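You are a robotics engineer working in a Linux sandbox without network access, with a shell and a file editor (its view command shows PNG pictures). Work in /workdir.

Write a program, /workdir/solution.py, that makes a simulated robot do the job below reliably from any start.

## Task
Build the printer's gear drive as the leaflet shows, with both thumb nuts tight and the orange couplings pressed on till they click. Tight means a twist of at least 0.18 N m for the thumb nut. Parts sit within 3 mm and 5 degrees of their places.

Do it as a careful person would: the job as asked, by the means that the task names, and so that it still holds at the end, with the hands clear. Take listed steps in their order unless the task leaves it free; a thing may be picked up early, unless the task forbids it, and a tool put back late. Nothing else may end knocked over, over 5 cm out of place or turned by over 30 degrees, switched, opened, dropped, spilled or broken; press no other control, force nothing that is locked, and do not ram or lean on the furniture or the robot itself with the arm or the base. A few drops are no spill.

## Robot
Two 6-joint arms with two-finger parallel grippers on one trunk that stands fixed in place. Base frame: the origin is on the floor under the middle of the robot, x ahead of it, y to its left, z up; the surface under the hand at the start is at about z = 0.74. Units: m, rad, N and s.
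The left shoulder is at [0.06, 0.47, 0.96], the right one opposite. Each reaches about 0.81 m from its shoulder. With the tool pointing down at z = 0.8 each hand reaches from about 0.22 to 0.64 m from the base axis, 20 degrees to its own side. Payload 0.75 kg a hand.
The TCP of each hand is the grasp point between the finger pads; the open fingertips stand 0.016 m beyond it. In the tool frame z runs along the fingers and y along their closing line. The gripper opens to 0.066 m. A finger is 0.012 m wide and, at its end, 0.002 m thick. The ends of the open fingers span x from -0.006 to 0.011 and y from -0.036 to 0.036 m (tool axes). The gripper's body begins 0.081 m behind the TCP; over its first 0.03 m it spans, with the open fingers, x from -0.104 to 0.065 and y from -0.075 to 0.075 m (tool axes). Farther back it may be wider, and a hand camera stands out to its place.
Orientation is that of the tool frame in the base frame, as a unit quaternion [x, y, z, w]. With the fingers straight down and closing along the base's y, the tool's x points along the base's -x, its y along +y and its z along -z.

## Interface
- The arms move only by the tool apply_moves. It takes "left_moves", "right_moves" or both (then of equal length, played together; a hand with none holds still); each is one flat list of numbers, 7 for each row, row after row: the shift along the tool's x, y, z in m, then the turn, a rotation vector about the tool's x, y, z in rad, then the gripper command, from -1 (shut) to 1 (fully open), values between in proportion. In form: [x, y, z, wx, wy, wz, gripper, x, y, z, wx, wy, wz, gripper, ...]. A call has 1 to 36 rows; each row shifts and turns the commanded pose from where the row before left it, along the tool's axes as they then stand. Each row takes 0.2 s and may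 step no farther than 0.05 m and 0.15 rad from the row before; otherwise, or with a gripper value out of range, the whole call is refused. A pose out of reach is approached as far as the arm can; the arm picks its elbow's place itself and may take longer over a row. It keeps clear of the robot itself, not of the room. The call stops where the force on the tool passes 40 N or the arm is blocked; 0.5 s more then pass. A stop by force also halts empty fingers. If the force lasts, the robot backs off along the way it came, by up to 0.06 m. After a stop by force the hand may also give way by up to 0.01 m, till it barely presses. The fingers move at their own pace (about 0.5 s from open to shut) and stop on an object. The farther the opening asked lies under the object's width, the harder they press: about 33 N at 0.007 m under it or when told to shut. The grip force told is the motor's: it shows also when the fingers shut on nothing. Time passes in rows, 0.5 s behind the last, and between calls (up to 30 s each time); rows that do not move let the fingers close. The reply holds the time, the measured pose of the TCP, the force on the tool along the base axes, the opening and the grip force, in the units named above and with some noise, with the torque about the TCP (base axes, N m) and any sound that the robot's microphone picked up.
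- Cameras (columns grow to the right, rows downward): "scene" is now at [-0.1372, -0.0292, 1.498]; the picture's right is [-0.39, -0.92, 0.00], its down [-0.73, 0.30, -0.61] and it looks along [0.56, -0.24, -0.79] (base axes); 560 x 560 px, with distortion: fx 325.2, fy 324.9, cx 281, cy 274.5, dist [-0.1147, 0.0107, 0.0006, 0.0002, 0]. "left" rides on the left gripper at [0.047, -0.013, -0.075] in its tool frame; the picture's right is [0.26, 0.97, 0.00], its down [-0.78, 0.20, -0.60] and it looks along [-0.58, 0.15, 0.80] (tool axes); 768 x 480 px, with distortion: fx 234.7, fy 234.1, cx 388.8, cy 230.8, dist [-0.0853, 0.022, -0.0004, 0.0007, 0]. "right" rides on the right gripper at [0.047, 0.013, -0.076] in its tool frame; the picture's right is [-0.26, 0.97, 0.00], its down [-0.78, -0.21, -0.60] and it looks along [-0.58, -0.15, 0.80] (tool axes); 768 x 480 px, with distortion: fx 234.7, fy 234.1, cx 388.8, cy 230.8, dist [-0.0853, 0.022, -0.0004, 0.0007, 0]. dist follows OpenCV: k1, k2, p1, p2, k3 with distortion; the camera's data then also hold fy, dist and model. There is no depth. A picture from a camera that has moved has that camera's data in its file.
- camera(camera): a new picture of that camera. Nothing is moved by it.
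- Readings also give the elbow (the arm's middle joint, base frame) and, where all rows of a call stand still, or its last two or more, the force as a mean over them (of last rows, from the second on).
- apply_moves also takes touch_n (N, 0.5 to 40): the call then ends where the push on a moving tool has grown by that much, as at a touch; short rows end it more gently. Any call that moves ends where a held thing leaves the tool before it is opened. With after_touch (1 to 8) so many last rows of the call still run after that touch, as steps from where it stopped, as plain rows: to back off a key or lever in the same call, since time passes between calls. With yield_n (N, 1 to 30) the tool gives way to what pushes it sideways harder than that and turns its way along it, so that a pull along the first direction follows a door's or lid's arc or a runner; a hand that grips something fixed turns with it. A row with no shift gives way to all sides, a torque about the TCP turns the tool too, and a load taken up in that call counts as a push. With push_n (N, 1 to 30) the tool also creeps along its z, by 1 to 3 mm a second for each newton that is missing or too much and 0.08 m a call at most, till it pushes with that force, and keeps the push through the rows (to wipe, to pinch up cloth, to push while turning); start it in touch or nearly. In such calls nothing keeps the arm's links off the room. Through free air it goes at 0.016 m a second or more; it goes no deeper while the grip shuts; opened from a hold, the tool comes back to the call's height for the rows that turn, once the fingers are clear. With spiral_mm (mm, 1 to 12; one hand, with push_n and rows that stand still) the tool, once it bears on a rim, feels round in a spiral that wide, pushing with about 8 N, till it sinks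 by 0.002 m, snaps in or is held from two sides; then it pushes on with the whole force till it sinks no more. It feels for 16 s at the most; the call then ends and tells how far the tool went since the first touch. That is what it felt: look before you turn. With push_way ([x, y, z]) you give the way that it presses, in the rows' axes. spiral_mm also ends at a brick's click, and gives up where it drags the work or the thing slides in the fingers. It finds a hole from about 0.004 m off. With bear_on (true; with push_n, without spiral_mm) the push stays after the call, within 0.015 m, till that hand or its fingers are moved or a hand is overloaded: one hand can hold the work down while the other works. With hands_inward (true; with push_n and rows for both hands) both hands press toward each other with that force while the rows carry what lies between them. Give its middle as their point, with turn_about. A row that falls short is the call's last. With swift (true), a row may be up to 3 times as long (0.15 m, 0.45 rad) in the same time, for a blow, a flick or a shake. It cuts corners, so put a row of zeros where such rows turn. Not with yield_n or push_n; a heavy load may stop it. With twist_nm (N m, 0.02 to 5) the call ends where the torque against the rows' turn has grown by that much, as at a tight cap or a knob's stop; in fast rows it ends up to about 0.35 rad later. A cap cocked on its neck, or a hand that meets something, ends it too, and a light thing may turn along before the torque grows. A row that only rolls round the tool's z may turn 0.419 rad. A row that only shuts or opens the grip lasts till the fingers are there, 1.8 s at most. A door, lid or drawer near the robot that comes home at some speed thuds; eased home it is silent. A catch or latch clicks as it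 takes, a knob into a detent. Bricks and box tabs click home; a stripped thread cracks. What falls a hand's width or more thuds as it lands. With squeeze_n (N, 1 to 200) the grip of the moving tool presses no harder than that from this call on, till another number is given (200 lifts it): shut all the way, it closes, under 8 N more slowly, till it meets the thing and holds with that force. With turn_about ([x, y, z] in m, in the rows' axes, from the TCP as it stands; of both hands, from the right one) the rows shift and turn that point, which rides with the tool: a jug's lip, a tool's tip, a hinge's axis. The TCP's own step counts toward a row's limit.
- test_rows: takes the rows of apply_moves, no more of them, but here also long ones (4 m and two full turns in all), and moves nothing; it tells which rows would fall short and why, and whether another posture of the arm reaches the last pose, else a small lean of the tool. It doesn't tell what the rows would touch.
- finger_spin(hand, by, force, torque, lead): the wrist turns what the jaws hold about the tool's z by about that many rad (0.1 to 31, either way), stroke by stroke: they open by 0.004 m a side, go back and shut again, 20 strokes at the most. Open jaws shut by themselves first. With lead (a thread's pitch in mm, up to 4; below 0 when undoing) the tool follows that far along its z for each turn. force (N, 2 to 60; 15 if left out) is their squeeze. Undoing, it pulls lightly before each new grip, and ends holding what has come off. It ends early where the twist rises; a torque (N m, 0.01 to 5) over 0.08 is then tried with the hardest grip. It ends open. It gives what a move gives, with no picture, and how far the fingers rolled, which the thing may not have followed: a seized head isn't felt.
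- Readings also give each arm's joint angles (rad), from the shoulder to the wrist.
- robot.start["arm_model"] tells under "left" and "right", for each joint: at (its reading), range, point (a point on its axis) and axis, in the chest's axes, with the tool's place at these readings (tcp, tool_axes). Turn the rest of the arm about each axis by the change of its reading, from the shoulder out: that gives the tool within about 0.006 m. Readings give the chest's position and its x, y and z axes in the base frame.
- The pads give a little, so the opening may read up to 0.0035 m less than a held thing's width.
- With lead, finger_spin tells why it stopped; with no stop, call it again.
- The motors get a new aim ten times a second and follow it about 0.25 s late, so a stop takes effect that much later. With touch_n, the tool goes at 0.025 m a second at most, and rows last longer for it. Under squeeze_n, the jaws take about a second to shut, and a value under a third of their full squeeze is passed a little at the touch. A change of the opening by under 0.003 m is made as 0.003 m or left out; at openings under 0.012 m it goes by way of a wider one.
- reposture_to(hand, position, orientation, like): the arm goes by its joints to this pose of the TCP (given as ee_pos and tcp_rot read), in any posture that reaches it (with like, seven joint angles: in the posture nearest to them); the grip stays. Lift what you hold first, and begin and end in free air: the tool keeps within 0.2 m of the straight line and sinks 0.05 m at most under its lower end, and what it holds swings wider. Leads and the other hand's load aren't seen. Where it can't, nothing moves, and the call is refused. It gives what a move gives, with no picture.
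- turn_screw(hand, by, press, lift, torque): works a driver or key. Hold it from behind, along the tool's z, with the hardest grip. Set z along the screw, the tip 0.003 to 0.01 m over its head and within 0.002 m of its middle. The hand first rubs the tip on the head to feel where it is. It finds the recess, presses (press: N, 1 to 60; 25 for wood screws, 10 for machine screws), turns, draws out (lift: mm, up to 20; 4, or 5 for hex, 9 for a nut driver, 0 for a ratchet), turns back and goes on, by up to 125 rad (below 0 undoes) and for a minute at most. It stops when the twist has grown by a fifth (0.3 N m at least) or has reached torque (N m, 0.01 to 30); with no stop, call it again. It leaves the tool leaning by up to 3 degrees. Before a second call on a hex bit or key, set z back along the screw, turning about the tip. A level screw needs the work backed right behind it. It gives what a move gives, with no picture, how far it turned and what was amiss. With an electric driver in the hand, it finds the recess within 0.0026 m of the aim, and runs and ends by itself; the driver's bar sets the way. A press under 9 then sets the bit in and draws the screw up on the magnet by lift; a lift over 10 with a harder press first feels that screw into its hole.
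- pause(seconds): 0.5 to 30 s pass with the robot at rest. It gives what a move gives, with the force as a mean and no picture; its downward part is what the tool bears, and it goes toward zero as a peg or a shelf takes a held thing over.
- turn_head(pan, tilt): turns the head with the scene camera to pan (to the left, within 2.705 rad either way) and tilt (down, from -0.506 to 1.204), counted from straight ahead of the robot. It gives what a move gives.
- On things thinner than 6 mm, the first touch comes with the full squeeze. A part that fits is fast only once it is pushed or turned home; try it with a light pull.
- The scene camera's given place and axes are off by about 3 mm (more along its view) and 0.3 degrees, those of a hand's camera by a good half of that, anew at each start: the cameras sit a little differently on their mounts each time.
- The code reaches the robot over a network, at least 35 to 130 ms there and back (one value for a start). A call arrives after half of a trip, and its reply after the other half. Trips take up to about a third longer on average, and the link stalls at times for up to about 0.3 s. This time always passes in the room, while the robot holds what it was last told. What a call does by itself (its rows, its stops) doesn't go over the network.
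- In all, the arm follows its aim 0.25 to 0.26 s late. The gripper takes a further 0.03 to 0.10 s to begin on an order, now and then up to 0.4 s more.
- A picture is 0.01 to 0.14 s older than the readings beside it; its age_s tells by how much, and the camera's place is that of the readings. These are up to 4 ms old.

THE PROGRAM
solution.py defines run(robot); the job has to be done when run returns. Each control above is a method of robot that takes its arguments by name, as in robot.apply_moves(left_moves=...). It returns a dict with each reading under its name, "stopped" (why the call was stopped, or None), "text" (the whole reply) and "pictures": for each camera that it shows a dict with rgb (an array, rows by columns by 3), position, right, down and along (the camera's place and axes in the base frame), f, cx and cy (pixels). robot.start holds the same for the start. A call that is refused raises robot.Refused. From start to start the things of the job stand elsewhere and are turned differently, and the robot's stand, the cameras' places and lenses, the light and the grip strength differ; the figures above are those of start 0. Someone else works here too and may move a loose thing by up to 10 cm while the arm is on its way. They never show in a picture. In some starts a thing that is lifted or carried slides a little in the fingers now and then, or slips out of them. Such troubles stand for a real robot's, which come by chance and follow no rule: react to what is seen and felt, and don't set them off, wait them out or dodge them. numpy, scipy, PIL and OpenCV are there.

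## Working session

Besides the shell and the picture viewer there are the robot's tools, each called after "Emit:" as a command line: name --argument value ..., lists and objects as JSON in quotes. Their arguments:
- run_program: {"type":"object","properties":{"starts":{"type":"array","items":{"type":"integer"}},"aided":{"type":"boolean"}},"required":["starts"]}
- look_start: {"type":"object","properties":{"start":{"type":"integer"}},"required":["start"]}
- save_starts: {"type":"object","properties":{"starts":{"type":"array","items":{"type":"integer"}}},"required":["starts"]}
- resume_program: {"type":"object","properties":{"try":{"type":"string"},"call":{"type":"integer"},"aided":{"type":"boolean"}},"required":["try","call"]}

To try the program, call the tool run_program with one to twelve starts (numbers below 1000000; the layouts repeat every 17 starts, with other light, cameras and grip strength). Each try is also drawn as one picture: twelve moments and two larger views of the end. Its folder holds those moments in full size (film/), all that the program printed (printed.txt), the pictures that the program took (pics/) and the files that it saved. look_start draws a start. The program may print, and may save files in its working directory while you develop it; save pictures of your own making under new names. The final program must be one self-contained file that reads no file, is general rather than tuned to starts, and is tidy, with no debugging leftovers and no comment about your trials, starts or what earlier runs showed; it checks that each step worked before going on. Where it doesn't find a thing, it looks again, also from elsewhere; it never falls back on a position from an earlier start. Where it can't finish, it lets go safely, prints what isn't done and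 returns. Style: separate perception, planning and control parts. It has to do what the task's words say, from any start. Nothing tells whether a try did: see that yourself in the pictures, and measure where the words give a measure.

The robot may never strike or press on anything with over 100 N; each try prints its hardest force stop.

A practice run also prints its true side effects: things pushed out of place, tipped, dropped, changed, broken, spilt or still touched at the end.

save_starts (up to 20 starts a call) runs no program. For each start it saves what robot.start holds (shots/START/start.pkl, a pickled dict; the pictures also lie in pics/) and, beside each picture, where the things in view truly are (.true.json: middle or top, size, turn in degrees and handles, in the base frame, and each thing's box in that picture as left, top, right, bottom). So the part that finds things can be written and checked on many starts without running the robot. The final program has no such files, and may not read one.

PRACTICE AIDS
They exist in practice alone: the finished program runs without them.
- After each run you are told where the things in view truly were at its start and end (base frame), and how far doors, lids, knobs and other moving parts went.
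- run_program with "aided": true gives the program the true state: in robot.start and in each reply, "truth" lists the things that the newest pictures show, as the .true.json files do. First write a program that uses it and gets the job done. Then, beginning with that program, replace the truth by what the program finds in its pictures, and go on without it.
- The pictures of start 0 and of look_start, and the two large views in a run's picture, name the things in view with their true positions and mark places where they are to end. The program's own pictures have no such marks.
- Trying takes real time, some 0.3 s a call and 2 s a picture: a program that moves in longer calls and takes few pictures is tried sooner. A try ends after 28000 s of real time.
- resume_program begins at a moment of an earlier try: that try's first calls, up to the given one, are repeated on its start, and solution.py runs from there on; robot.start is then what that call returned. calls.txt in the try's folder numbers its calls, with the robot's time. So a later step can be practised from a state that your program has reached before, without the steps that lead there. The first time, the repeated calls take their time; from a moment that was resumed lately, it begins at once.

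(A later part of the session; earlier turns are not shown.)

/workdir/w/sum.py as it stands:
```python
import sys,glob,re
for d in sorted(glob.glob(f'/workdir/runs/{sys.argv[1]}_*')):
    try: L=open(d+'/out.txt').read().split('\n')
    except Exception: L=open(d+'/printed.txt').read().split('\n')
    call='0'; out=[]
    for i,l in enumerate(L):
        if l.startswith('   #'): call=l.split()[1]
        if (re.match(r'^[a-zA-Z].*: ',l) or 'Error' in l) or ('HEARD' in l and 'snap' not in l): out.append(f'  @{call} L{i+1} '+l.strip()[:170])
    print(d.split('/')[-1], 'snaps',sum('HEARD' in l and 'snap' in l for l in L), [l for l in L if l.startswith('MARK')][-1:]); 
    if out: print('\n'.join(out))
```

Emit:
run_program --starts '[401,403,410,411]'

```text
start 401: the program ran to its end; ended at 150 s after 119 calls; force stops 0; side effects: none; picture: runs/028_start401/film.png
truly, at the start (base frame, m): drive plate middle [0.557, -0.222, 0.778], turned -101.0 degrees; white double gear middle [0.481, 0.014, 0.753], turned 159.0 degrees; black drum gear middle [0.453, -0.443, 0.749], turned -44.0 degrees; yellow idler gear middle [0.333, 0.128, 0.749], turned 70.0 degrees; tall blue gear middle [0.314, -0.562, 0.753], turned 71.0 degrees; red double gear middle [0.575, -0.49, 0.753], turned 88.0 degrees; green fuser gear middle [0.337, -0.031, 0.749], turned 132.0 degrees; yellow idler gear middle [0.597, -0.585, 0.749], turned 142.0 degrees; gear cover middle [0.375, -0.222, 0.745], turned 96.0 degrees; brass spacer middle [0.508, -0.054, 0.755], turned 166.0 degrees; brass spacer middle [0.387, -0.555, 0.755], turned -71.0 degrees; thumb nut middle [0.425, 0.085, 0.747], turned 86.0 degrees; drive coupling middle [0.543, -0.009, 0.749], turned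 176.0 degrees; thumb nut middle [0.322, -0.393, 0.747], turned -138.0 degrees; drive coupling middle [0.287, -0.48, 0.749], turned -146.0 degrees; leaflet middle [0.769, -0.175, 0.873], turned -90.0 degrees
truly, at the end (base frame, m): drive plate middle [0.521, -0.326, 0.778], turned -96.0 degrees; white double gear middle [0.481, 0.014, 0.753], turned 159.0 degrees; black drum gear middle [0.44, -0.509, 0.749], turned -54.0 degrees; yellow idler gear middle [0.333, 0.128, 0.749], turned 70.0 degrees; tall blue gear middle [0.314, -0.562, 0.753], turned 71.0 degrees; red double gear middle [0.53, -0.529, 0.753], turned 83.0 degrees; green fuser gear middle [0.337, -0.031, 0.749], turned 132.0 degrees; yellow idler gear middle [0.597, -0.585, 0.749], turned 142.0 degrees; gear cover middle [0.375, -0.222, 0.745], turned 96.0 degrees; brass spacer middle [0.508, -0.054, 0.755], turned 166.0 degrees; brass spacer middle [0.387, -0.555, 0.755], turned -71.0 degrees; thumb nut middle [0.425, 0.085, 0.747], turned 86.0 degrees; drive coupling middle [0.543, -0.009, 0.749], turned 176.0 degrees; thumb nut middle [0.322, -0.393, 0.747], turned -138.0 degrees; drive coupling middle [0.287, -0.48, 0.749], turned -146.0 degrees; gear chart middle [0.756, -0.571, 0.816], turned -102.0 degrees

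start 403: the program ran to its end; ended at 166 s after 132 calls; force stops 0; side effects: none; picture: runs/028_start403/film.png
truly, at the start (base frame, m): drive plate middle [0.496, -0.106, 0.778], turned -92.0 degrees; white double gear middle [0.61, 0.16, 0.753], turned 120.0 degrees; black drum gear middle [0.544, -0.352, 0.749], turned -138.0 degrees; yellow idler gear middle [0.348, 0.218, 0.749], turned -104.0 degrees; tall blue gear middle [0.622, -0.305, 0.753], turned 8.0 degrees; red double gear middle [0.456, -0.289, 0.753], turned 103.0 degrees; green fuser gear middle [0.362, 0.114, 0.749], turned -15.0 degrees; yellow idler gear middle [0.444, -0.454, 0.749], turned 77.0 degrees; gear cover middle [0.34, -0.119, 0.745], turned -82.0 degrees; brass spacer middle [0.494, 0.07, 0.755], turned -50.0 degrees; brass spacer middle [0.428, -0.352, 0.755], turned -54.0 degrees; thumb nut middle [0.596, 0.037, 0.747], turned -158.0 degrees; drive coupling middle [0.434, 0.122, 0.749], turned 10.0 degrees; thumb nut middle [0.412, -0.553, 0.747], turned 169.0 degrees; drive coupling middle [0.337, -0.37, 0.749], turned -157.0 degrees
truly, at the end (base frame, m): drive plate middle [0.479, -0.222, 0.778], turned -85.0 degrees; white double gear middle [0.61, 0.16, 0.753], turned 120.0 degrees; black drum gear middle [0.59, -0.379, 0.749], turned -146.0 degrees; yellow idler gear middle [0.348, 0.218, 0.749], turned -104.0 degrees; tall blue gear middle [0.622, -0.305, 0.753], turned 8.0 degrees; red double gear middle [0.531, -0.45, 0.753], turned 80.0 degrees; green fuser gear middle [0.362, 0.114, 0.749], turned -15.0 degrees; yellow idler gear middle [0.444, -0.454, 0.749], turned 77.0 degrees; gear cover middle [0.34, -0.119, 0.745], turned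 -82.0 degrees; brass spacer middle [0.494, 0.07, 0.755], turned -50.0 degrees; brass spacer middle [0.4, -0.399, 0.755], turned -57.0 degrees; thumb nut middle [0.596, 0.037, 0.747], turned -158.0 degrees; drive coupling middle [0.434, 0.122, 0.749], turned 10.0 degrees; thumb nut middle [0.412, -0.553, 0.747], turned 169.0 degrees; drive coupling middle [0.337, -0.37, 0.749], turned -157.0 degrees; gear chart middle [0.718, -0.588, 0.816], turned -117.0 degrees

start 410: the program ran to its end; ended at 153 s after 116 calls; force stops 0; side effects: none; picture: runs/028_start410/film.png
truly, at the start (base frame, m): drive plate middle [0.504, -0.17, 0.778], turned 76.0 degrees; white double gear middle [0.503, 0.038, 0.753], turned 4.0 degrees; black drum gear middle [0.492, -0.401, 0.749], turned -3.0 degrees; yellow idler gear middle [0.484, 0.146, 0.749], turned 104.0 degrees; tall blue gear middle [0.279, -0.16, 0.753], turned 130.0 degrees; red double gear middle [0.606, -0.37, 0.753], turned -100.0 degrees; green fuser gear middle [0.348, 0.021, 0.749], turned -155.0 degrees; yellow idler gear middle [0.466, -0.483, 0.749], turned 59.0 degrees; gear cover middle [0.367, -0.171, 0.745], turned -95.0 degrees; brass spacer middle [0.432, 0.105, 0.755], turned -48.0 degrees; brass spacer middle [0.415, -0.405, 0.755], turned -71.0 degrees; thumb nut middle [0.665, 0.093, 0.747], turned 150.0 degrees; drive coupling middle [0.412, 0.011, 0.749], turned -171.0 degrees; thumb nut middle [0.413, -0.508, 0.747], turned -85.0 degrees; drive coupling middle [0.339, -0.351, 0.749], turned 26.0 degrees; leaflet middle [0.757, -0.177, 0.873], turned -89.0 degrees
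truly, at the end (base frame, m): drive plate middle [0.487, -0.281, 0.778], turned 73.0 degrees; white double gear middle [0.503, 0.038, 0.753], turned 4.0 degrees; black drum gear middle [0.55, -0.471, 0.749], turned -13.0 degrees; yellow idler gear middle [0.484, 0.146, 0.749], turned 104.0 degrees; tall blue gear middle [0.279, -0.16, 0.753], turned 130.0 degrees; red double gear middle [0.606, -0.37, 0.753], turned -100.0 degrees; green fuser gear middle [0.348, 0.021, 0.749], turned -155.0 degrees; yellow idler gear middle [0.466, -0.483, 0.749], turned 59.0 degrees; gear cover middle [0.367, -0.171, 0.745], turned -95.0 degrees; brass spacer middle [0.432, 0.105, 0.755], turned -48.0 degrees; brass spacer middle [0.39, -0.44, 0.755], turned -61.0 degrees; thumb nut middle [0.665, 0.093, 0.747], turned 150.0 degrees; drive coupling middle [0.412, 0.011, 0.749], turned -171.0 degrees; thumb nut middle [0.413, -0.508, 0.747], turned -85.0 degrees; drive coupling middle [0.339, -0.351, 0.749], turned 26.0 degrees

start 411: the program ran to its end; ended at 233 s after 166 calls; force stops 0; side effects: none; picture: runs/028_start411/film.png
truly, at the start (base frame, m): drive plate middle [0.523, -0.155, 0.778], turned 99.0 degrees; white double gear middle [0.414, 0.072, 0.753], turned 63.0 degrees; black drum gear middle [0.291, -0.49, 0.749], turned -45.0 degrees; yellow idler gear middle [0.296, 0.14, 0.749], turned 4.0 degrees; tall blue gear middle [0.594, -0.426, 0.753], turned 151.0 degrees; red double gear middle [0.528, -0.354, 0.753], turned -31.0 degrees; green fuser gear middle [0.41, 0.284, 0.749], turned -50.0 degrees; yellow idler gear middle [0.634, -0.367, 0.749], turned 7.0 degrees; gear cover middle [0.311, -0.09, 0.745], turned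 -95.0 degrees; brass spacer middle [0.335, 0.069, 0.755], turned -12.0 degrees; brass spacer middle [0.621, -0.249, 0.755], turned 162.0 degrees; thumb nut middle [0.57, 0.225, 0.747], turned 161.0 degrees; drive coupling middle [0.286, 0.227, 0.749], turned 74.0 degrees; thumb nut middle [0.452, -0.514, 0.747], turned 15.0 degrees; drive coupling middle [0.506, -0.478, 0.749], turned -52.0 degrees
truly, at the end (base frame, m): drive plate middle [0.453, -0.224, 0.778], turned 81.0 degrees; white double gear middle [0.414, 0.072, 0.753], turned 63.0 degrees; black drum gear middle [0.291, -0.49, 0.749], turned -45.0 degrees; yellow idler gear middle [0.296, 0.14, 0.749], turned 4.0 degrees; tall blue gear middle [0.594, -0.426, 0.753], turned 151.0 degrees; red double gear middle [0.52, -0.4, 0.753], turned -36.0 degrees; green fuser gear middle [0.41, 0.284, 0.749], turned -50.0 degrees; yellow idler gear middle [0.634, -0.367, 0.749], turned 7.0 degrees; gear cover middle [0.311, -0.09, 0.745], turned -95.0 degrees; brass spacer middle [0.335, 0.069, 0.755], turned -12.0 degrees; brass spacer middle [0.621, -0.249, 0.755], turned 162.0 degrees; thumb nut middle [0.57, 0.225, 0.747], turned 161.0 degrees; drive coupling middle [0.286, 0.227, 0.749], turned 74.0 degrees; thumb nut middle [0.452, -0.514, 0.747], turned 15.0 degrees; drive coupling middle [0.506, -0.478, 0.749], turned -52.0 degrees; gear chart middle [0.746, -0.529, 0.816], turned -85.0 degrees
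```

```bash
cd /workdir; python3 w/sum.py 028; wc -l src/*; tail -80 runs/028_start411/out.txt
```

```text
028_start401 snaps 0 ['MARK 119']
028_start403 snaps 0 ['MARK 132']
028_start410 snaps 0 ['MARK 116']
028_start411 snaps 0 ['MARK 166']
  @118 L74 bringing the plate within reach: the plate did not follow the hand
    22 src/10_head.py
   169 src/20_geometry.py
   131 src/30_model.py
   224 src/40_view.py
    96 src/42_sheets.py
    85 src/45_calibration.py
   250 src/50_parts.py
   116 src/55_layout.py
    39 src/60_plan.py
   286 src/62_grasps.py
   223 src/70_arm.py
   304 src/80_job.py
   424 src/85_steps.py
  2369 total
bringing the plate within reach 50.4
 slide [-60. -60.] ['red gear']
 pick right red gear [ 526.87 -354.79] 13.55 0.0 30.5 50.4
   # 51
   locate 1 38 81 24 24 1.0 0.43 [-0.18  1.05] [-0.04 -0.18] [-0.06  0.08  0.06]
   at [ 0.49  1.31  0.71  3.47 -3.74  3.45] [-13.4  -3.4   3.6]
   shut 11.9
   # 60
   held [ 4.78  1.15 35.17] 30 65 [ 3.51  0.05 35.66] 20 22 [ 3.42 -0.03 35.66]
   # 63
   bare 261 261 0
   put [ 523.15 -399.4 ] [-0.05  0.18 -1.12] [-0.5 -1.1  3.4] 11.9
   # 75
   plate 203 211 [ 0.27 -0.57 -0.1   4.91 -3.28 -1.29]
   at [-0.13 -0.1  -0.98  1.88 -2.55 -0.29] [-19.8 -11.4   1.3]
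   shut 5.5
   drag [-1.71 -4.09 -0.01 -7.6  13.34 -3.84] [25.9 16.1 -5.3] [ 1.89 -5.32  8.82]
   drag [ 1.76 -3.45  0.08 -3.3   0.   -6.82] [23.9 15.5 -4.5] [ 3.31 -8.72  8.69]
   drag [  1.85  -4.45  -0.22   0.29  -0.99 -12.15] [22.5 14.7 -5.3] [  5.18 -13.84   8.27]
   drag [ 2.95 -1.95 -0.03  0.91 -2.4  -5.46] [20.4 15.2 -6.7] [  7.59 -15.68   8.03]
   drag [-0.03 -2.15 -0.19 -4.86 -0.73 -5.55] [19.2 15.  -5.5] [  7.13 -17.71   7.66]
   drag [-0.34  0.75 -0.4  -0.45 -2.96  1.45] [18.9 12.5 -6.3] [  6.33 -16.79   7.04]
   drag [-1.25  2.46 -0.41  1.43  4.3   9.02] [18.3 11.6 -7.6] [  4.75 -14.13   6.51]
   drag [-1.35  2.21 -0.39 -4.06  1.52  3.45] [19.  11.7 -7.1] [  2.81 -11.     5.97]
   drag [-0.69  2.76 -0.62  2.77  1.4   6.82] [-3.5 -1.2 -0.3] [ 0.73 -7.33 -3.39]
   # 93
   plate 217 221 [   2.53   -8.59   -0.66   -3.32   -1.27 -208.71]
 slid [ -9.12  -0.98   0.     0.     0.   215.53]
   # 95
   plate 205 209 [-0.14 -0.22 -0.03  2.39 -3.5  -0.75]
   at [-0.16 -0.23 -0.12  1.61  1.63 -4.19] [2.1 0.1 4.5]
   shut 5.5
   drag [-1.42  2.18  0.27 -3.91  3.   11.57] [16.2  6.4 -3.2] [-1.73  1.32  4.32]
   drag [ 0.07  2.44 -0.19  3.73 -1.61 -1.  ] [-8.8 -6.2 -2.1] [-1.05  3.02 -0.88]
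   # 105
   plate 213 216 [   2.37   -8.47   -0.43   -4.22   -1.   -225.03]
 slid [ -7.86  -1.     0.     0.     0.   224.02]
   # 107
   plate 202 208 [-0.46 -0.41  0.03  2.76 -4.3  -0.44]
   at [-0.36 -0.12  0.43  0.63  0.05 -1.44] [ 6.2  3.7 -2. ]
   shut 5.5
   drag [-0.43  2.41 -0.03  0.32 -0.51  7.34] [-14.7  -7.9   2. ] [ 1.35  0.1  -2.94]
   drag [-0.47  2.37  0.01  5.16 -3.72  1.46] [-14.7  -8.8   3.7] [ 0.92  2.44 -2.97]
   # 118
   plate 212 218 [   2.     -7.82   -0.69   -5.16   -1.79 -222.69]
 slid [ -7.81  -0.59   0.     0.     0.   224.14]
bringing the plate within reach: the plate did not follow the hand
TROUBLE 155.2
   # 121
   # 123
   # 125
   # 127
   # 129
   # 132
   # 134
   # 136
   # 138
   # 140
   # 142
   # 144
   # 146
   # 148
   # 150
   # 152
   plate 315 317 [  1.06  -1.99   0.06   2.84   0.92 -23.22]
   plate 255 263 [ 0.01 -0.36  0.03  6.19  1.92 -1.26]
layout [ 470.4  -215.06] 85.6 cover (array([312., -88.]), np.float64(-93.0)) 13 parts, least weight 0.21 mat [ 0.24 -0.72  0.7   0.46]
bringing the plate within reach 208.0
 slide [-20. -10.] []
   # 154
   plate 202 209 [-0.38  0.38 -0.13  3.96 -3.19  1.  ]
   at [ 0.37  0.54  0.42 -2.97  6.16 -1.44] [4.9 1.5 3.9]
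   shut 5.5
   drag [-3.01 -1.96  0.08 -2.82  4.15  3.8 ] [19.2  9.  -8.1] [-1.18 -2.75  7.23]
   drag [ 0.   -0.72  0.04 -1.82  1.47 -2.46] [16.   8.8 -8.8] [-0.64 -4.88  7.04]
   drag [ 2.26  0.46 -0.21  3.3  -8.51 -5.38] [ 9.8  5.2 -5.2] [ 2.96 -4.61  7.35]
   # 165
   plate 221 225 [  1.14  -4.22  -0.46   3.42  -2.55 -93.79]
 slid [-1.52 -0.2   0.    0.    0.   88.39]
MARK 166
```

```bash
cd /workdir; cat src/85_steps*
```

```text
class Assembly(Bench):
    """The leaflet's steps."""

    ATTEMPTS = 6
    # Where a part is aimed at its pin, try after try, in mm in the plate's frame.
    AIMS = ((0, 0), (0, 0), (0, 0.8), (0, -0.8), (0.8, 0), (-0.8, 0))
    # The wrist's strokes on a nut, in rad either side of its middle.
    STROKE_START, STROKE_END, MOST_STROKES = 2.9, 2.5, 20
    FAST_PACE, SLOW_PACE = 0.41, 0.17
    HOLDING_DOWN, RUBBING = 8.0, 4.0
    # The twist is read with the wrist's friction in it, so this lies well over the 0.18 N m that are asked for.
    TIGHT_TWIST = 0.31

    def __init__(self, robot):
        super().__init__(robot)
        self.begun, self.stiff = set(), set()

    # ---- bringing the plate within reach

    def place_plate(self):
        """Slides the plate, if need be, to where the right hand gets at all of it."""
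        plan = plan_slide(self.chains, self.layout)
        if plan is None:
            raise Trouble("there is no room to slide the plate within reach")
        lane, in_way = plan
        if not lane:
            return
        print(' slide', (lane[-1] - self.layout.plate)[:2, 3] / MM, [p.kind.name for p in in_way])  # dev
        for part in in_way:
            self.bring_near(part, lane)
        for _ in range(3):
            self.slide_plate(lane[-1])
            miss = pose_error(lane[-1], self.layout.plate)
            print(' slid', miss / MM)  # dev
            in_reach = plate_in_reach(self.chains["right"], self.layout.plate, LEAST_SPARE_REACH)
            if in_reach and np.linalg.norm(miss[:2]) < 12 * MM:
                return
        raise Trouble("the plate did not follow the hand")

    def regain_plate(self):
        """Slides the plate back if it has been pushed out of reach, as long as its handle is free."""
        if (self.layout.filled and COUPLING_SEATS[0] not in self.layout.filled
                and not plate_in_reach(self.chains["right"], self.layout.plate, 0)):
            self.place_plate()

    def slide_plate(self, goal):
        arm = self.use("right")
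        stance = handle_stance(arm.chain, self.layout)
        if stance is None:
            raise Trouble("the plate is out of reach")
        foot = handle_foot(self.layout)
        arm.travel(raised(stance.on(HANDLE, transform(self.layout.plate, foot)), 45 * MM), rest=2,
                   opening=HANDLE.grip_width + APPROACH_PLAY)
        self.close_on(arm, HANDLE, stance.on(HANDLE, transform(self.locate_plate(arm.look()), foot)))
        start = arm.pose
        end = goal @ inverse(self.layout.plate) @ start
        count = int(np.ceil(np.linalg.norm(pose_error(end, start)[:3]) / (12 * MM)))
        for share in np.r_[1:count + 1, count] / count:
            arm.move(blend(start, end, share), step=6 * MM)
            print('   drag', pose_error(blend(start, end, share), arm.pose) / MM, arm.force, (arm.aim - arm.told.pose(arm.joints))[:3, 3] / MM)  # dev
        moved = arm.pose @ inverse(start) @ self.layout.plate
        self.layout.plate = level_pose(*moved[:2, 3], PLATE_Z, yaw_of(moved))
        arm.ease()
        arm.set_opening(HANDLE.grip_width + APPROACH_PLAY)
        arm.move(raised(arm.pose, 70 * MM), rest=2)
        self.locate_plate(arm.look(), roughly_known=True)

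    # ---- round parts onto their pins

    def stance_at(self, seat):
        stance = seat_stance(self.chains["right"], self.layout, seat)
        if stance is None:
            raise Trouble(f"the place of the {seat.name} is out of reach")
        return stance

    def engage(self, seat, depth, least):
        """Threads the held part onto its pin, by that depth or at least the least one.

        Gives the frame of the pin's top, and the hand's heading."""
        hold, arm = self.hold, self.hold.arm
        heading = self.stance_at(seat).heading
        self.begun.add(seat)
        top = make_pose(np.r_[seat.place, seat.pin_top] * MM)
        arm.travel(raised(hold.tool_at(self.layout.plate @ top, heading), 24 * MM))
        for number, aim in enumerate(self.AIMS):
            arm.move(raised(hold.tool_at(self.layout.plate @ top, heading), 14 * MM), rest=2)
            view = arm.look()
            self.check_hold(view)
            pin = self.locate_plate(view) @ top
            if number == 0 and least < 3 * MM:
                self.feel_length(pin, heading)
            aimed = pin @ make_pose(np.r_[aim, 0] * MM)
            arm.move(raised(hold.tool_at(aimed, heading), 8 * MM))
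            reached = hold.lower(aimed, -depth)
            print('   engage', hold.offset_from(pin) / MM, arm.force)  # dev
            if reached < -least:
                return pin, heading
            dev_look(self, top)  # dev
            arm.ease()
            arm.move(raised(arm.pose, 14 * MM + depth))
        raise Trouble(f"the {seat.name} did not find its pin")

    def feel_length(self, pin, heading):
        """Finds how far the held part stands out of the fingers, by touching the pin with the face beside its bore.

        A picture only tells on which line of sight it lies."""
        hold, arm = self.hold, self.hold.arm
        beside = shifted(pin, hand_axes(heading)[:, 1] * (BORE_RADIUS + hold.kind.stack[0][0]) / 2)
        arm.move(raised(hold.tool_at(beside, heading), 8 * MM))
        excess = hold.lower(beside, -7 * MM)
        print('   feel', hold.offset_from(beside) / MM, arm.force)  # dev
        if abs(excess) > 5 * MM:
            raise Trouble(f"the {hold.kind.name} did not touch its pin")
        sight = transform(hold.pose, UP * hold.kind.height / 2) - arm.calibration.mount[:3, 3]
        hold.pose = shifted(hold.pose, sight / sight[2] * excess)
        arm.ease()
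        arm.move(raised(arm.pose, 12 * MM))

    def check_hold(self, view):
        hold = self.hold
        expected = inverse(hold.arm.calibration.mount) @ hold.pose
        fit = fit_held(view, hold.kind, expected)
        slip = np.linalg.norm(fit.pose[:3, 3] - expected[:3, 3])
        print('   hold', fit.inliers, fit.expected, (hold.arm.calibration.mount @ fit.pose - hold.pose)[:3, 3] / MM, hold.arm.opening / MM)  # dev
        if fit.support < 0.3 or slip > 0.8 * MM:
            raise Trouble(f"the {hold.kind.name} has slid in the fingers")

    def inspect(self, seat):
        """Looks at a seat from above. Gives the plate's pose as seen from there if a part is on the pin, else None."""
        arm, kind = self.use("right"), seat.kind
        grip = self.stance_at(seat).on(kind, (self.layout.plate @ seat.pose)[:3, 3])
        for height in (30 * MM, 60 * MM):
            arm.travel(raised(grip, kind.height - kind.tip_height * MM + height), rest=2,
                       opening=kind.grip_width + APPROACH_PLAY)
            view = arm.look()
            plate = self.locate_plate(view)
            filled = seat_is_filled(view, plate, seat)
            if filled is not None:
                return plate if filled else None
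        raise Trouble(f"the place of the {seat.name} cannot be seen")

    def left_on(self, seat):
        """Like inspect, for a step that is begun anew: its part may have stayed on the pin."""
        return self.inspect(seat) if seat in self.begun else None

    def confirm(self, seat):
        if self.inspect(seat) is None:
            raise Trouble(f"the {seat.name} is not on its pin")
        self.layout.filled.append(seat)

    def set_on_pin(self, seat):
        """A spacer or a gear: down its pin, turning it to and fro where its teeth meet others."""
        if self.left_on(seat) is not None:
            return self.confirm(seat)
        self.fetch(seat.kind)
        hold, arm = self.hold, self.hold.arm
        pin, heading = self.engage(seat, 8 * MM, 4.5 * MM)
        bottom = (seat.foot - seat.pin_top) * MM
        for level in np.linspace(-8 * MM, bottom + 0.5 * MM, int(-bottom / (7 * MM)) + 1)[1:]:
            arm.move(raised(hold.tool_at(pin, heading), level), step=3 * MM)
            print('   down', level / MM, hold.offset_from(pin) / MM, arm.force)  # dev
            for turn in (0.12, -0.12, 0.25, -0.25, 0.12, -0.12):
                if hold.offset_from(pin)[2] < level + 2.5 * MM:
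                    break
                arm.move(raised(hold.tool_at(pin, heading + turn), hold.offset_from(pin)[2] - MM))
                print('   mesh', turn, hold.offset_from(pin) / MM, arm.force, arm.twist)  # dev
            if hold.offset_from(pin)[2] > level + 2.5 * MM:
                raise Trouble(f"the {seat.name} does not go down its pin")
        self.let_go(RELEASE_PLAY)
        self.confirm(seat)

    # ---- the cover

    def put_on_cover(self):
        if not self.layout.covered:
            self.fetch_cover()
            self.lay_cover()
        for number in range(4):
            arm = self.use("right")
            grip = seated_grip(arm.chain, self.layout.plate)
            arm.travel(arm.chain.within_reach(raised(grip, 75 * MM)), rest=2, opening=FULL_OPENING)
            view = arm.look()
            seat = self.locate_plate(view) @ COVER_SEAT
            miss = to_twist(inverse(seat) @ self.locate_cover(view, seat, 2 * MM, 0.02, (6, 3, 2, 2)))
            lift = miss[2] + abs(miss[4]) * STUDS[1][0] * MM
            if lift < (1.5 * MM if number < 3 else 3 * MM):
                return
            self.close_on(arm, COVER, seated_grip(arm.chain, raised(seat @ inverse(COVER_SEAT), miss[2])))
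            self.hold = Hold(arm, COVER, inverse(arm.pose) @ seat, None)
            self.rub_cover_home(seat)
        raise Trouble("the cover does not lie on its spacers")

    def rub_cover_home(self, seat):
        """Presses the cover down while urging it to all sides, lest it stays on the pins' shoulders. Then lets go."""
        arm, middle = self.hold.arm, seat[:3, 3]
        arm.bear_down(middle, self.HOLDING_DOWN)
        print('   loaded', to_twist(inverse(seat) @ arm.pose @ self.hold.pose) / MM, arm.force)  # dev
        for way in circle(8)[[2, 0, 1, 3]] @ seat[:3, :3].T:
            arm.push(middle, self.RUBBING * way, -self.RUBBING * way, 0 * way)
            print('   rubbed', to_twist(inverse(seat) @ arm.pose @ self.hold.pose) / MM, arm.force)  # dev
            if arm.force[2] < self.HOLDING_DOWN - 2:
                arm.bear_down(middle, self.HOLDING_DOWN)
        arm.ease()
        self.let_go(FULL_OPENING)

    def lay_cover(self):
        """Lowers the held cover over the pins, presses it down and lets go."""
        hold, arm = self.hold, self.hold.arm

        def over(plate, height, aside=0.0):
            return plate @ COVER_SEAT @ make_pose((0, aside, height)) @ inverse(hold.pose)

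        camera_side = np.sign((inverse(hold.pose) @ arm.calibration.mount)[1, 3])
        for _ in range(3):
            arm.travel(over(self.layout.plate, 30 * MM, -camera_side * 50 * MM), rest=2)
            view = arm.look()
            self.check_cover_hold(view)
            plate = self.locate_plate(view)
            arm.move(over(plate, 24 * MM), step=0.02, rest=2)
            view = arm.look()
            self.check_cover_hold(view)
            dev_plate(self, view, plate)  # dev
            seat = plate @ COVER_SEAT
            for height in np.array([19, 17, 16, 15]) * MM:
                arm.move(over(plate, height))
                print('   over', to_twist(inverse(seat) @ arm.pose @ hold.pose) / MM)  # dev
                if height < 18 * MM and np.linalg.norm(hold.offset_from(seat)[:2]) < 0.6 * MM:
                    break
            if all(self.work_cover_down(seat, level * MM) for level in (6, 0)):
                break
            dev_look(self, COVER_SEAT)  # dev
            arm.move(raised(arm.pose, 30 * MM), step=0.01)
        else:
            raise Trouble("the cover did not find the pins")
        self.layout.covered, hold.refuge = True, None
        self.rub_cover_home(seat)

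    def work_cover_down(self, seat, level):
        """Lowers the cover to that height over its seat, rubbing it about where it stands on a pin."""
        hold, arm = self.hold, self.hold.arm
        rubs = [(0, 0, 0), (0, 2, 0), (0, -2, 0), (2, 0, 0), (-2, 0, 0), (0, 0, 1), (0, 0, -1),
                (2, 2, 0), (-2, -2, 0), (2, -2, 0), (-2, 2, 0)]
        for number, (x, y, yaw) in enumerate(rubs):
            height = hold.offset_from(seat)[2] - 0.5 * MM if number else level
            arm.move(seat @ level_pose(x * MM, y * MM, height, yaw * DEG) @ inverse(hold.pose), step=3 * MM)
            print('   lower', level / MM, to_twist(inverse(seat) @ arm.pose @ hold.pose) / MM, arm.force)  # dev
            if hold.offset_from(seat)[2] < level + 3 * MM:
                return True
        return False

    # ---- the thumb nuts

    def screw_on_next(self):
        """The left nut comes first: the plate turns a little with the last twist, and that takes its left end away."""
        seats = [seat for seat in NUT_SEATS if seat not in self.layout.filled]
        self.screw_on(max(seats, key=lambda seat: (self.layout.plate @ seat.pose)[1, 3]))

    def screw_on(self, seat):
        """Starts a nut on its stud, and runs it down with strokes of the wrist till it is tight."""
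        arm, plate = self.use("right"), self.left_on(seat)
        if plate is None:
            self.fetch(NUT)
            stud, _ = self.engage(seat, 5 * MM, 1.5 * MM)
            self.hold.refuge = None
            rest = raised(stud, (seat.foot - seat.pin_top) * MM)
            to_go = self.hold.offset_from(rest)[2]
        else:
            rest, to_go = plate @ seat.pose, 2 * MM
            self.close_on(arm, NUT, self.stance_at(seat).on(NUT, rest[:3, 3] + UP * to_go))
            self.hold = Hold(arm, NUT, inverse(arm.pose) @ raised(rest, to_go), None)
            arm.ease()
        for stroke in range(self.MOST_STROKES):
            begin, pace = arm.joints[5], self.FAST_PACE if to_go > 2.5 * MM else self.SLOW_PACE
            resisted = arm.roll(self.STROKE_END - begin, pace, THREAD_PITCH, twist_nm=0.1)
            to_go = max(to_go - (arm.joints[5] - begin) / (2 * np.pi) * THREAD_PITCH, 0)
            print('   stroke', to_go / MM, self.hold.offset_from(rest) / MM, arm.force, arm.twist, arm.opening / MM, bool(resisted))  # dev
            if resisted or stroke == 0:
                arm.ease()
            self.wind_back()
            if resisted:
                rest = raised(self.locate_nut(raised(rest, to_go)), -to_go)
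                self.regrip_nut(raised(rest, to_go), PAD_MIDDLE_X)
                if self.nip_nut():
                    break
                self.wind_back()
            self.regrip_nut(raised(rest, to_go), NUT.grip_x)
        else:
            raise Trouble(f"the {seat.name} did not become tight")
        if to_go > 3 * MM:
            raise Trouble(f"the {seat.name} did not run down its thread")
        self.let_go(APPROACH_PLAY)
        self.confirm(seat)

    def wind_back(self):
        arm = self.hold.arm
        arm.set_opening(NUT.grip_width + APPROACH_PLAY)
        arm.roll(-self.STROKE_START - arm.joints[5])
        arm.note_sag()

    def locate_nut(self, guess):
        """The frame of the nut between the open fingers. The light plate wanders while the nut is run down."""
        view = self.hold.arm.look()
        fit = fit_bush(view, inverse(view.pose) @ guess)
        print('   bush', fit.inliers, fit.expected, (view.pose @ fit.pose - guess)[:3, 3] / MM)  # dev
        if fit.support < 0.5:
            raise Trouble("the nut is not on its stud")
        return view.pose @ fit.pose

    def regrip_nut(self, nut, grip_x):
        """Shuts the fingers on the nut that stands at that frame, with its axis at that x of the tool, in mm."""
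        arm = self.hold.arm
        held = np.array([grip_x * MM, 0, FINGERTIP_Z + (NUT.tip_height + 1) * MM])
        for share in ((1, 1, 0.7), (1, 1, 0)):
            miss = nut[:3, 3] - transform(arm.pose, held)
            print('   regrip', miss / MM)  # dev
            if np.abs(miss * share).max() > MM:
                arm.nudge(miss * share)
        dev_nut(self, nut)  # dev
        arm.set_opening(0)
        self.hold.pose = inverse(arm.pose) @ nut
        if abs(arm.opening + PAD_GIVE - NUT.grip_width) > 4 * MM:
            raise Trouble("the nut came off its stud")

    def nip_nut(self):
        """Turns on in small steps while the twist lasts, holding the light plate down. Tells if the nut is tight."""
        arm, twists, tight = self.hold.arm, [], False
        while not tight and len(twists) < 16 and (len(twists) < 5 or max(twists[-2:]) > 0.15):
            arm.roll(0.035)
            twists.append(arm.twist)
            print('   nip', arm.joints[5], arm.twist, arm.opening / MM, arm.force)  # dev
            tight = sum(twists[-4:]) / 4 > self.TIGHT_TWIST
            if arm.opening + PAD_GIVE < NUT.grip_width - 2.5 * MM:
                break
            if twists[-1] > 0.15 and arm.force[2] < self.HOLDING_DOWN:
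                arm.push(arm.pose[:3, 3], -4 * UP)
        arm.ease()
        return tight

    # ---- the couplings

    def press_on(self, seat):
        """Presses a coupling onto its shaft till it clicks. One that is too stiff for the grip is pressed from above."""
        arm, plate = self.use("right"), self.left_on(seat)
        if plate is None:
            self.fetch(COUPLING)
            shaft, _ = self.engage(seat, 5 * MM, 1.3 * MM)
            if self.press_till_click(shaft[:3, 3], 26):
                self.let_go(RELEASE_PLAY)
                return self.confirm(seat)
            if seat not in self.stiff:
                self.stiff.add(seat)
                raise Trouble(f"the {seat.name} did not click")
            self.let_go(RELEASE_PLAY)
            plate = self.inspect(seat)
            if plate is None:
                raise Trouble(f"the {seat.name} is not on its shaft")
        top = raised(plate @ seat.pose, COUPLING.height)
        arm.move(raised(self.stance_at(seat).on(COUPLING, top[:3, 3]), 12 * MM), opening=0, rest=3)
        arm.lower(np.array([COUPLING.grip_x * MM, 0, FINGERTIP_Z]), top, 0)
        clicked = self.press_till_click(top[:3, 3], 34)
        arm.move(raised(arm.pose, 20 * MM))
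        if not clicked:
            raise Trouble(f"the {seat.name} did not click")
        self.confirm(seat)

    def press_till_click(self, point, most_force):
        arm, clicked = self.arms["right"], False
        for _ in range(14):
            arm.push(point, -3.5 * UP)
            print('   press', (arm.pose[:3, 3] - point) / MM, arm.force, arm.heard)  # dev
            clicked = "snap" in arm.heard or "click" in arm.heard
            if clicked or arm.force[2] > most_force:
                break
        arm.ease()
        return clicked

    # ---- the whole

    def attempt(self, name, step, *arguments):
        """Runs a step. After trouble it frees the hands, looks the table over again and begins the step anew."""
        self.just_mapped = False
        for number in range(self.ATTEMPTS):
            try:
                if number or self.layout is None:
                    self.free_hands()
                    self.survey(max(number - 1, 0))
                    dev_layout(self)  # dev
                    self.regain_plate()
                print(name, self.arms['right'].reading['clock'])  # dev
                return step(*arguments)
            except Trouble as trouble:
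                print(f"{name}: {trouble}")
                print("TROUBLE", self.arms["right"].reading["clock"])  # dev
        raise Trouble(f"{name} failed {self.ATTEMPTS} times")

    def withdraw(self):
        """Lets go of everything and takes both hands clear of the work."""
        for action in [self.free_hands] + [arm.park for arm in self.arms.values()]:
            try:
                action()
            except Trouble as trouble:
                print(f"clearing the hands: {trouble}")

    def steps(self):
        return ([("bringing the plate within reach", self.place_plate)]
                + [(seat.name, self.set_on_pin, seat) for seat in PINNED_SEATS]
                + [("cover", self.put_on_cover)]
                + [("left thumb nut", self.screw_on_next), ("right thumb nut", self.screw_on_next)]
                + [(seat.name, self.press_on, seat) for seat in COUPLING_SEATS])


def run(robot):
    assembly = Assembly(robot)
    steps = assembly.steps()
    steps = dev_resume(assembly, robot, steps)  # dev
    try:
        while steps:
            dev_mark(assembly, steps)  # dev
            assembly.attempt(*steps[0])
            del steps[0]
    except Trouble as trouble:
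        print(f"Stopped: {trouble}. Not done: {'; '.join(step[0] for step in steps)}.")
    assembly.withdraw()
    dev_mark(assembly, steps)  # dev
```

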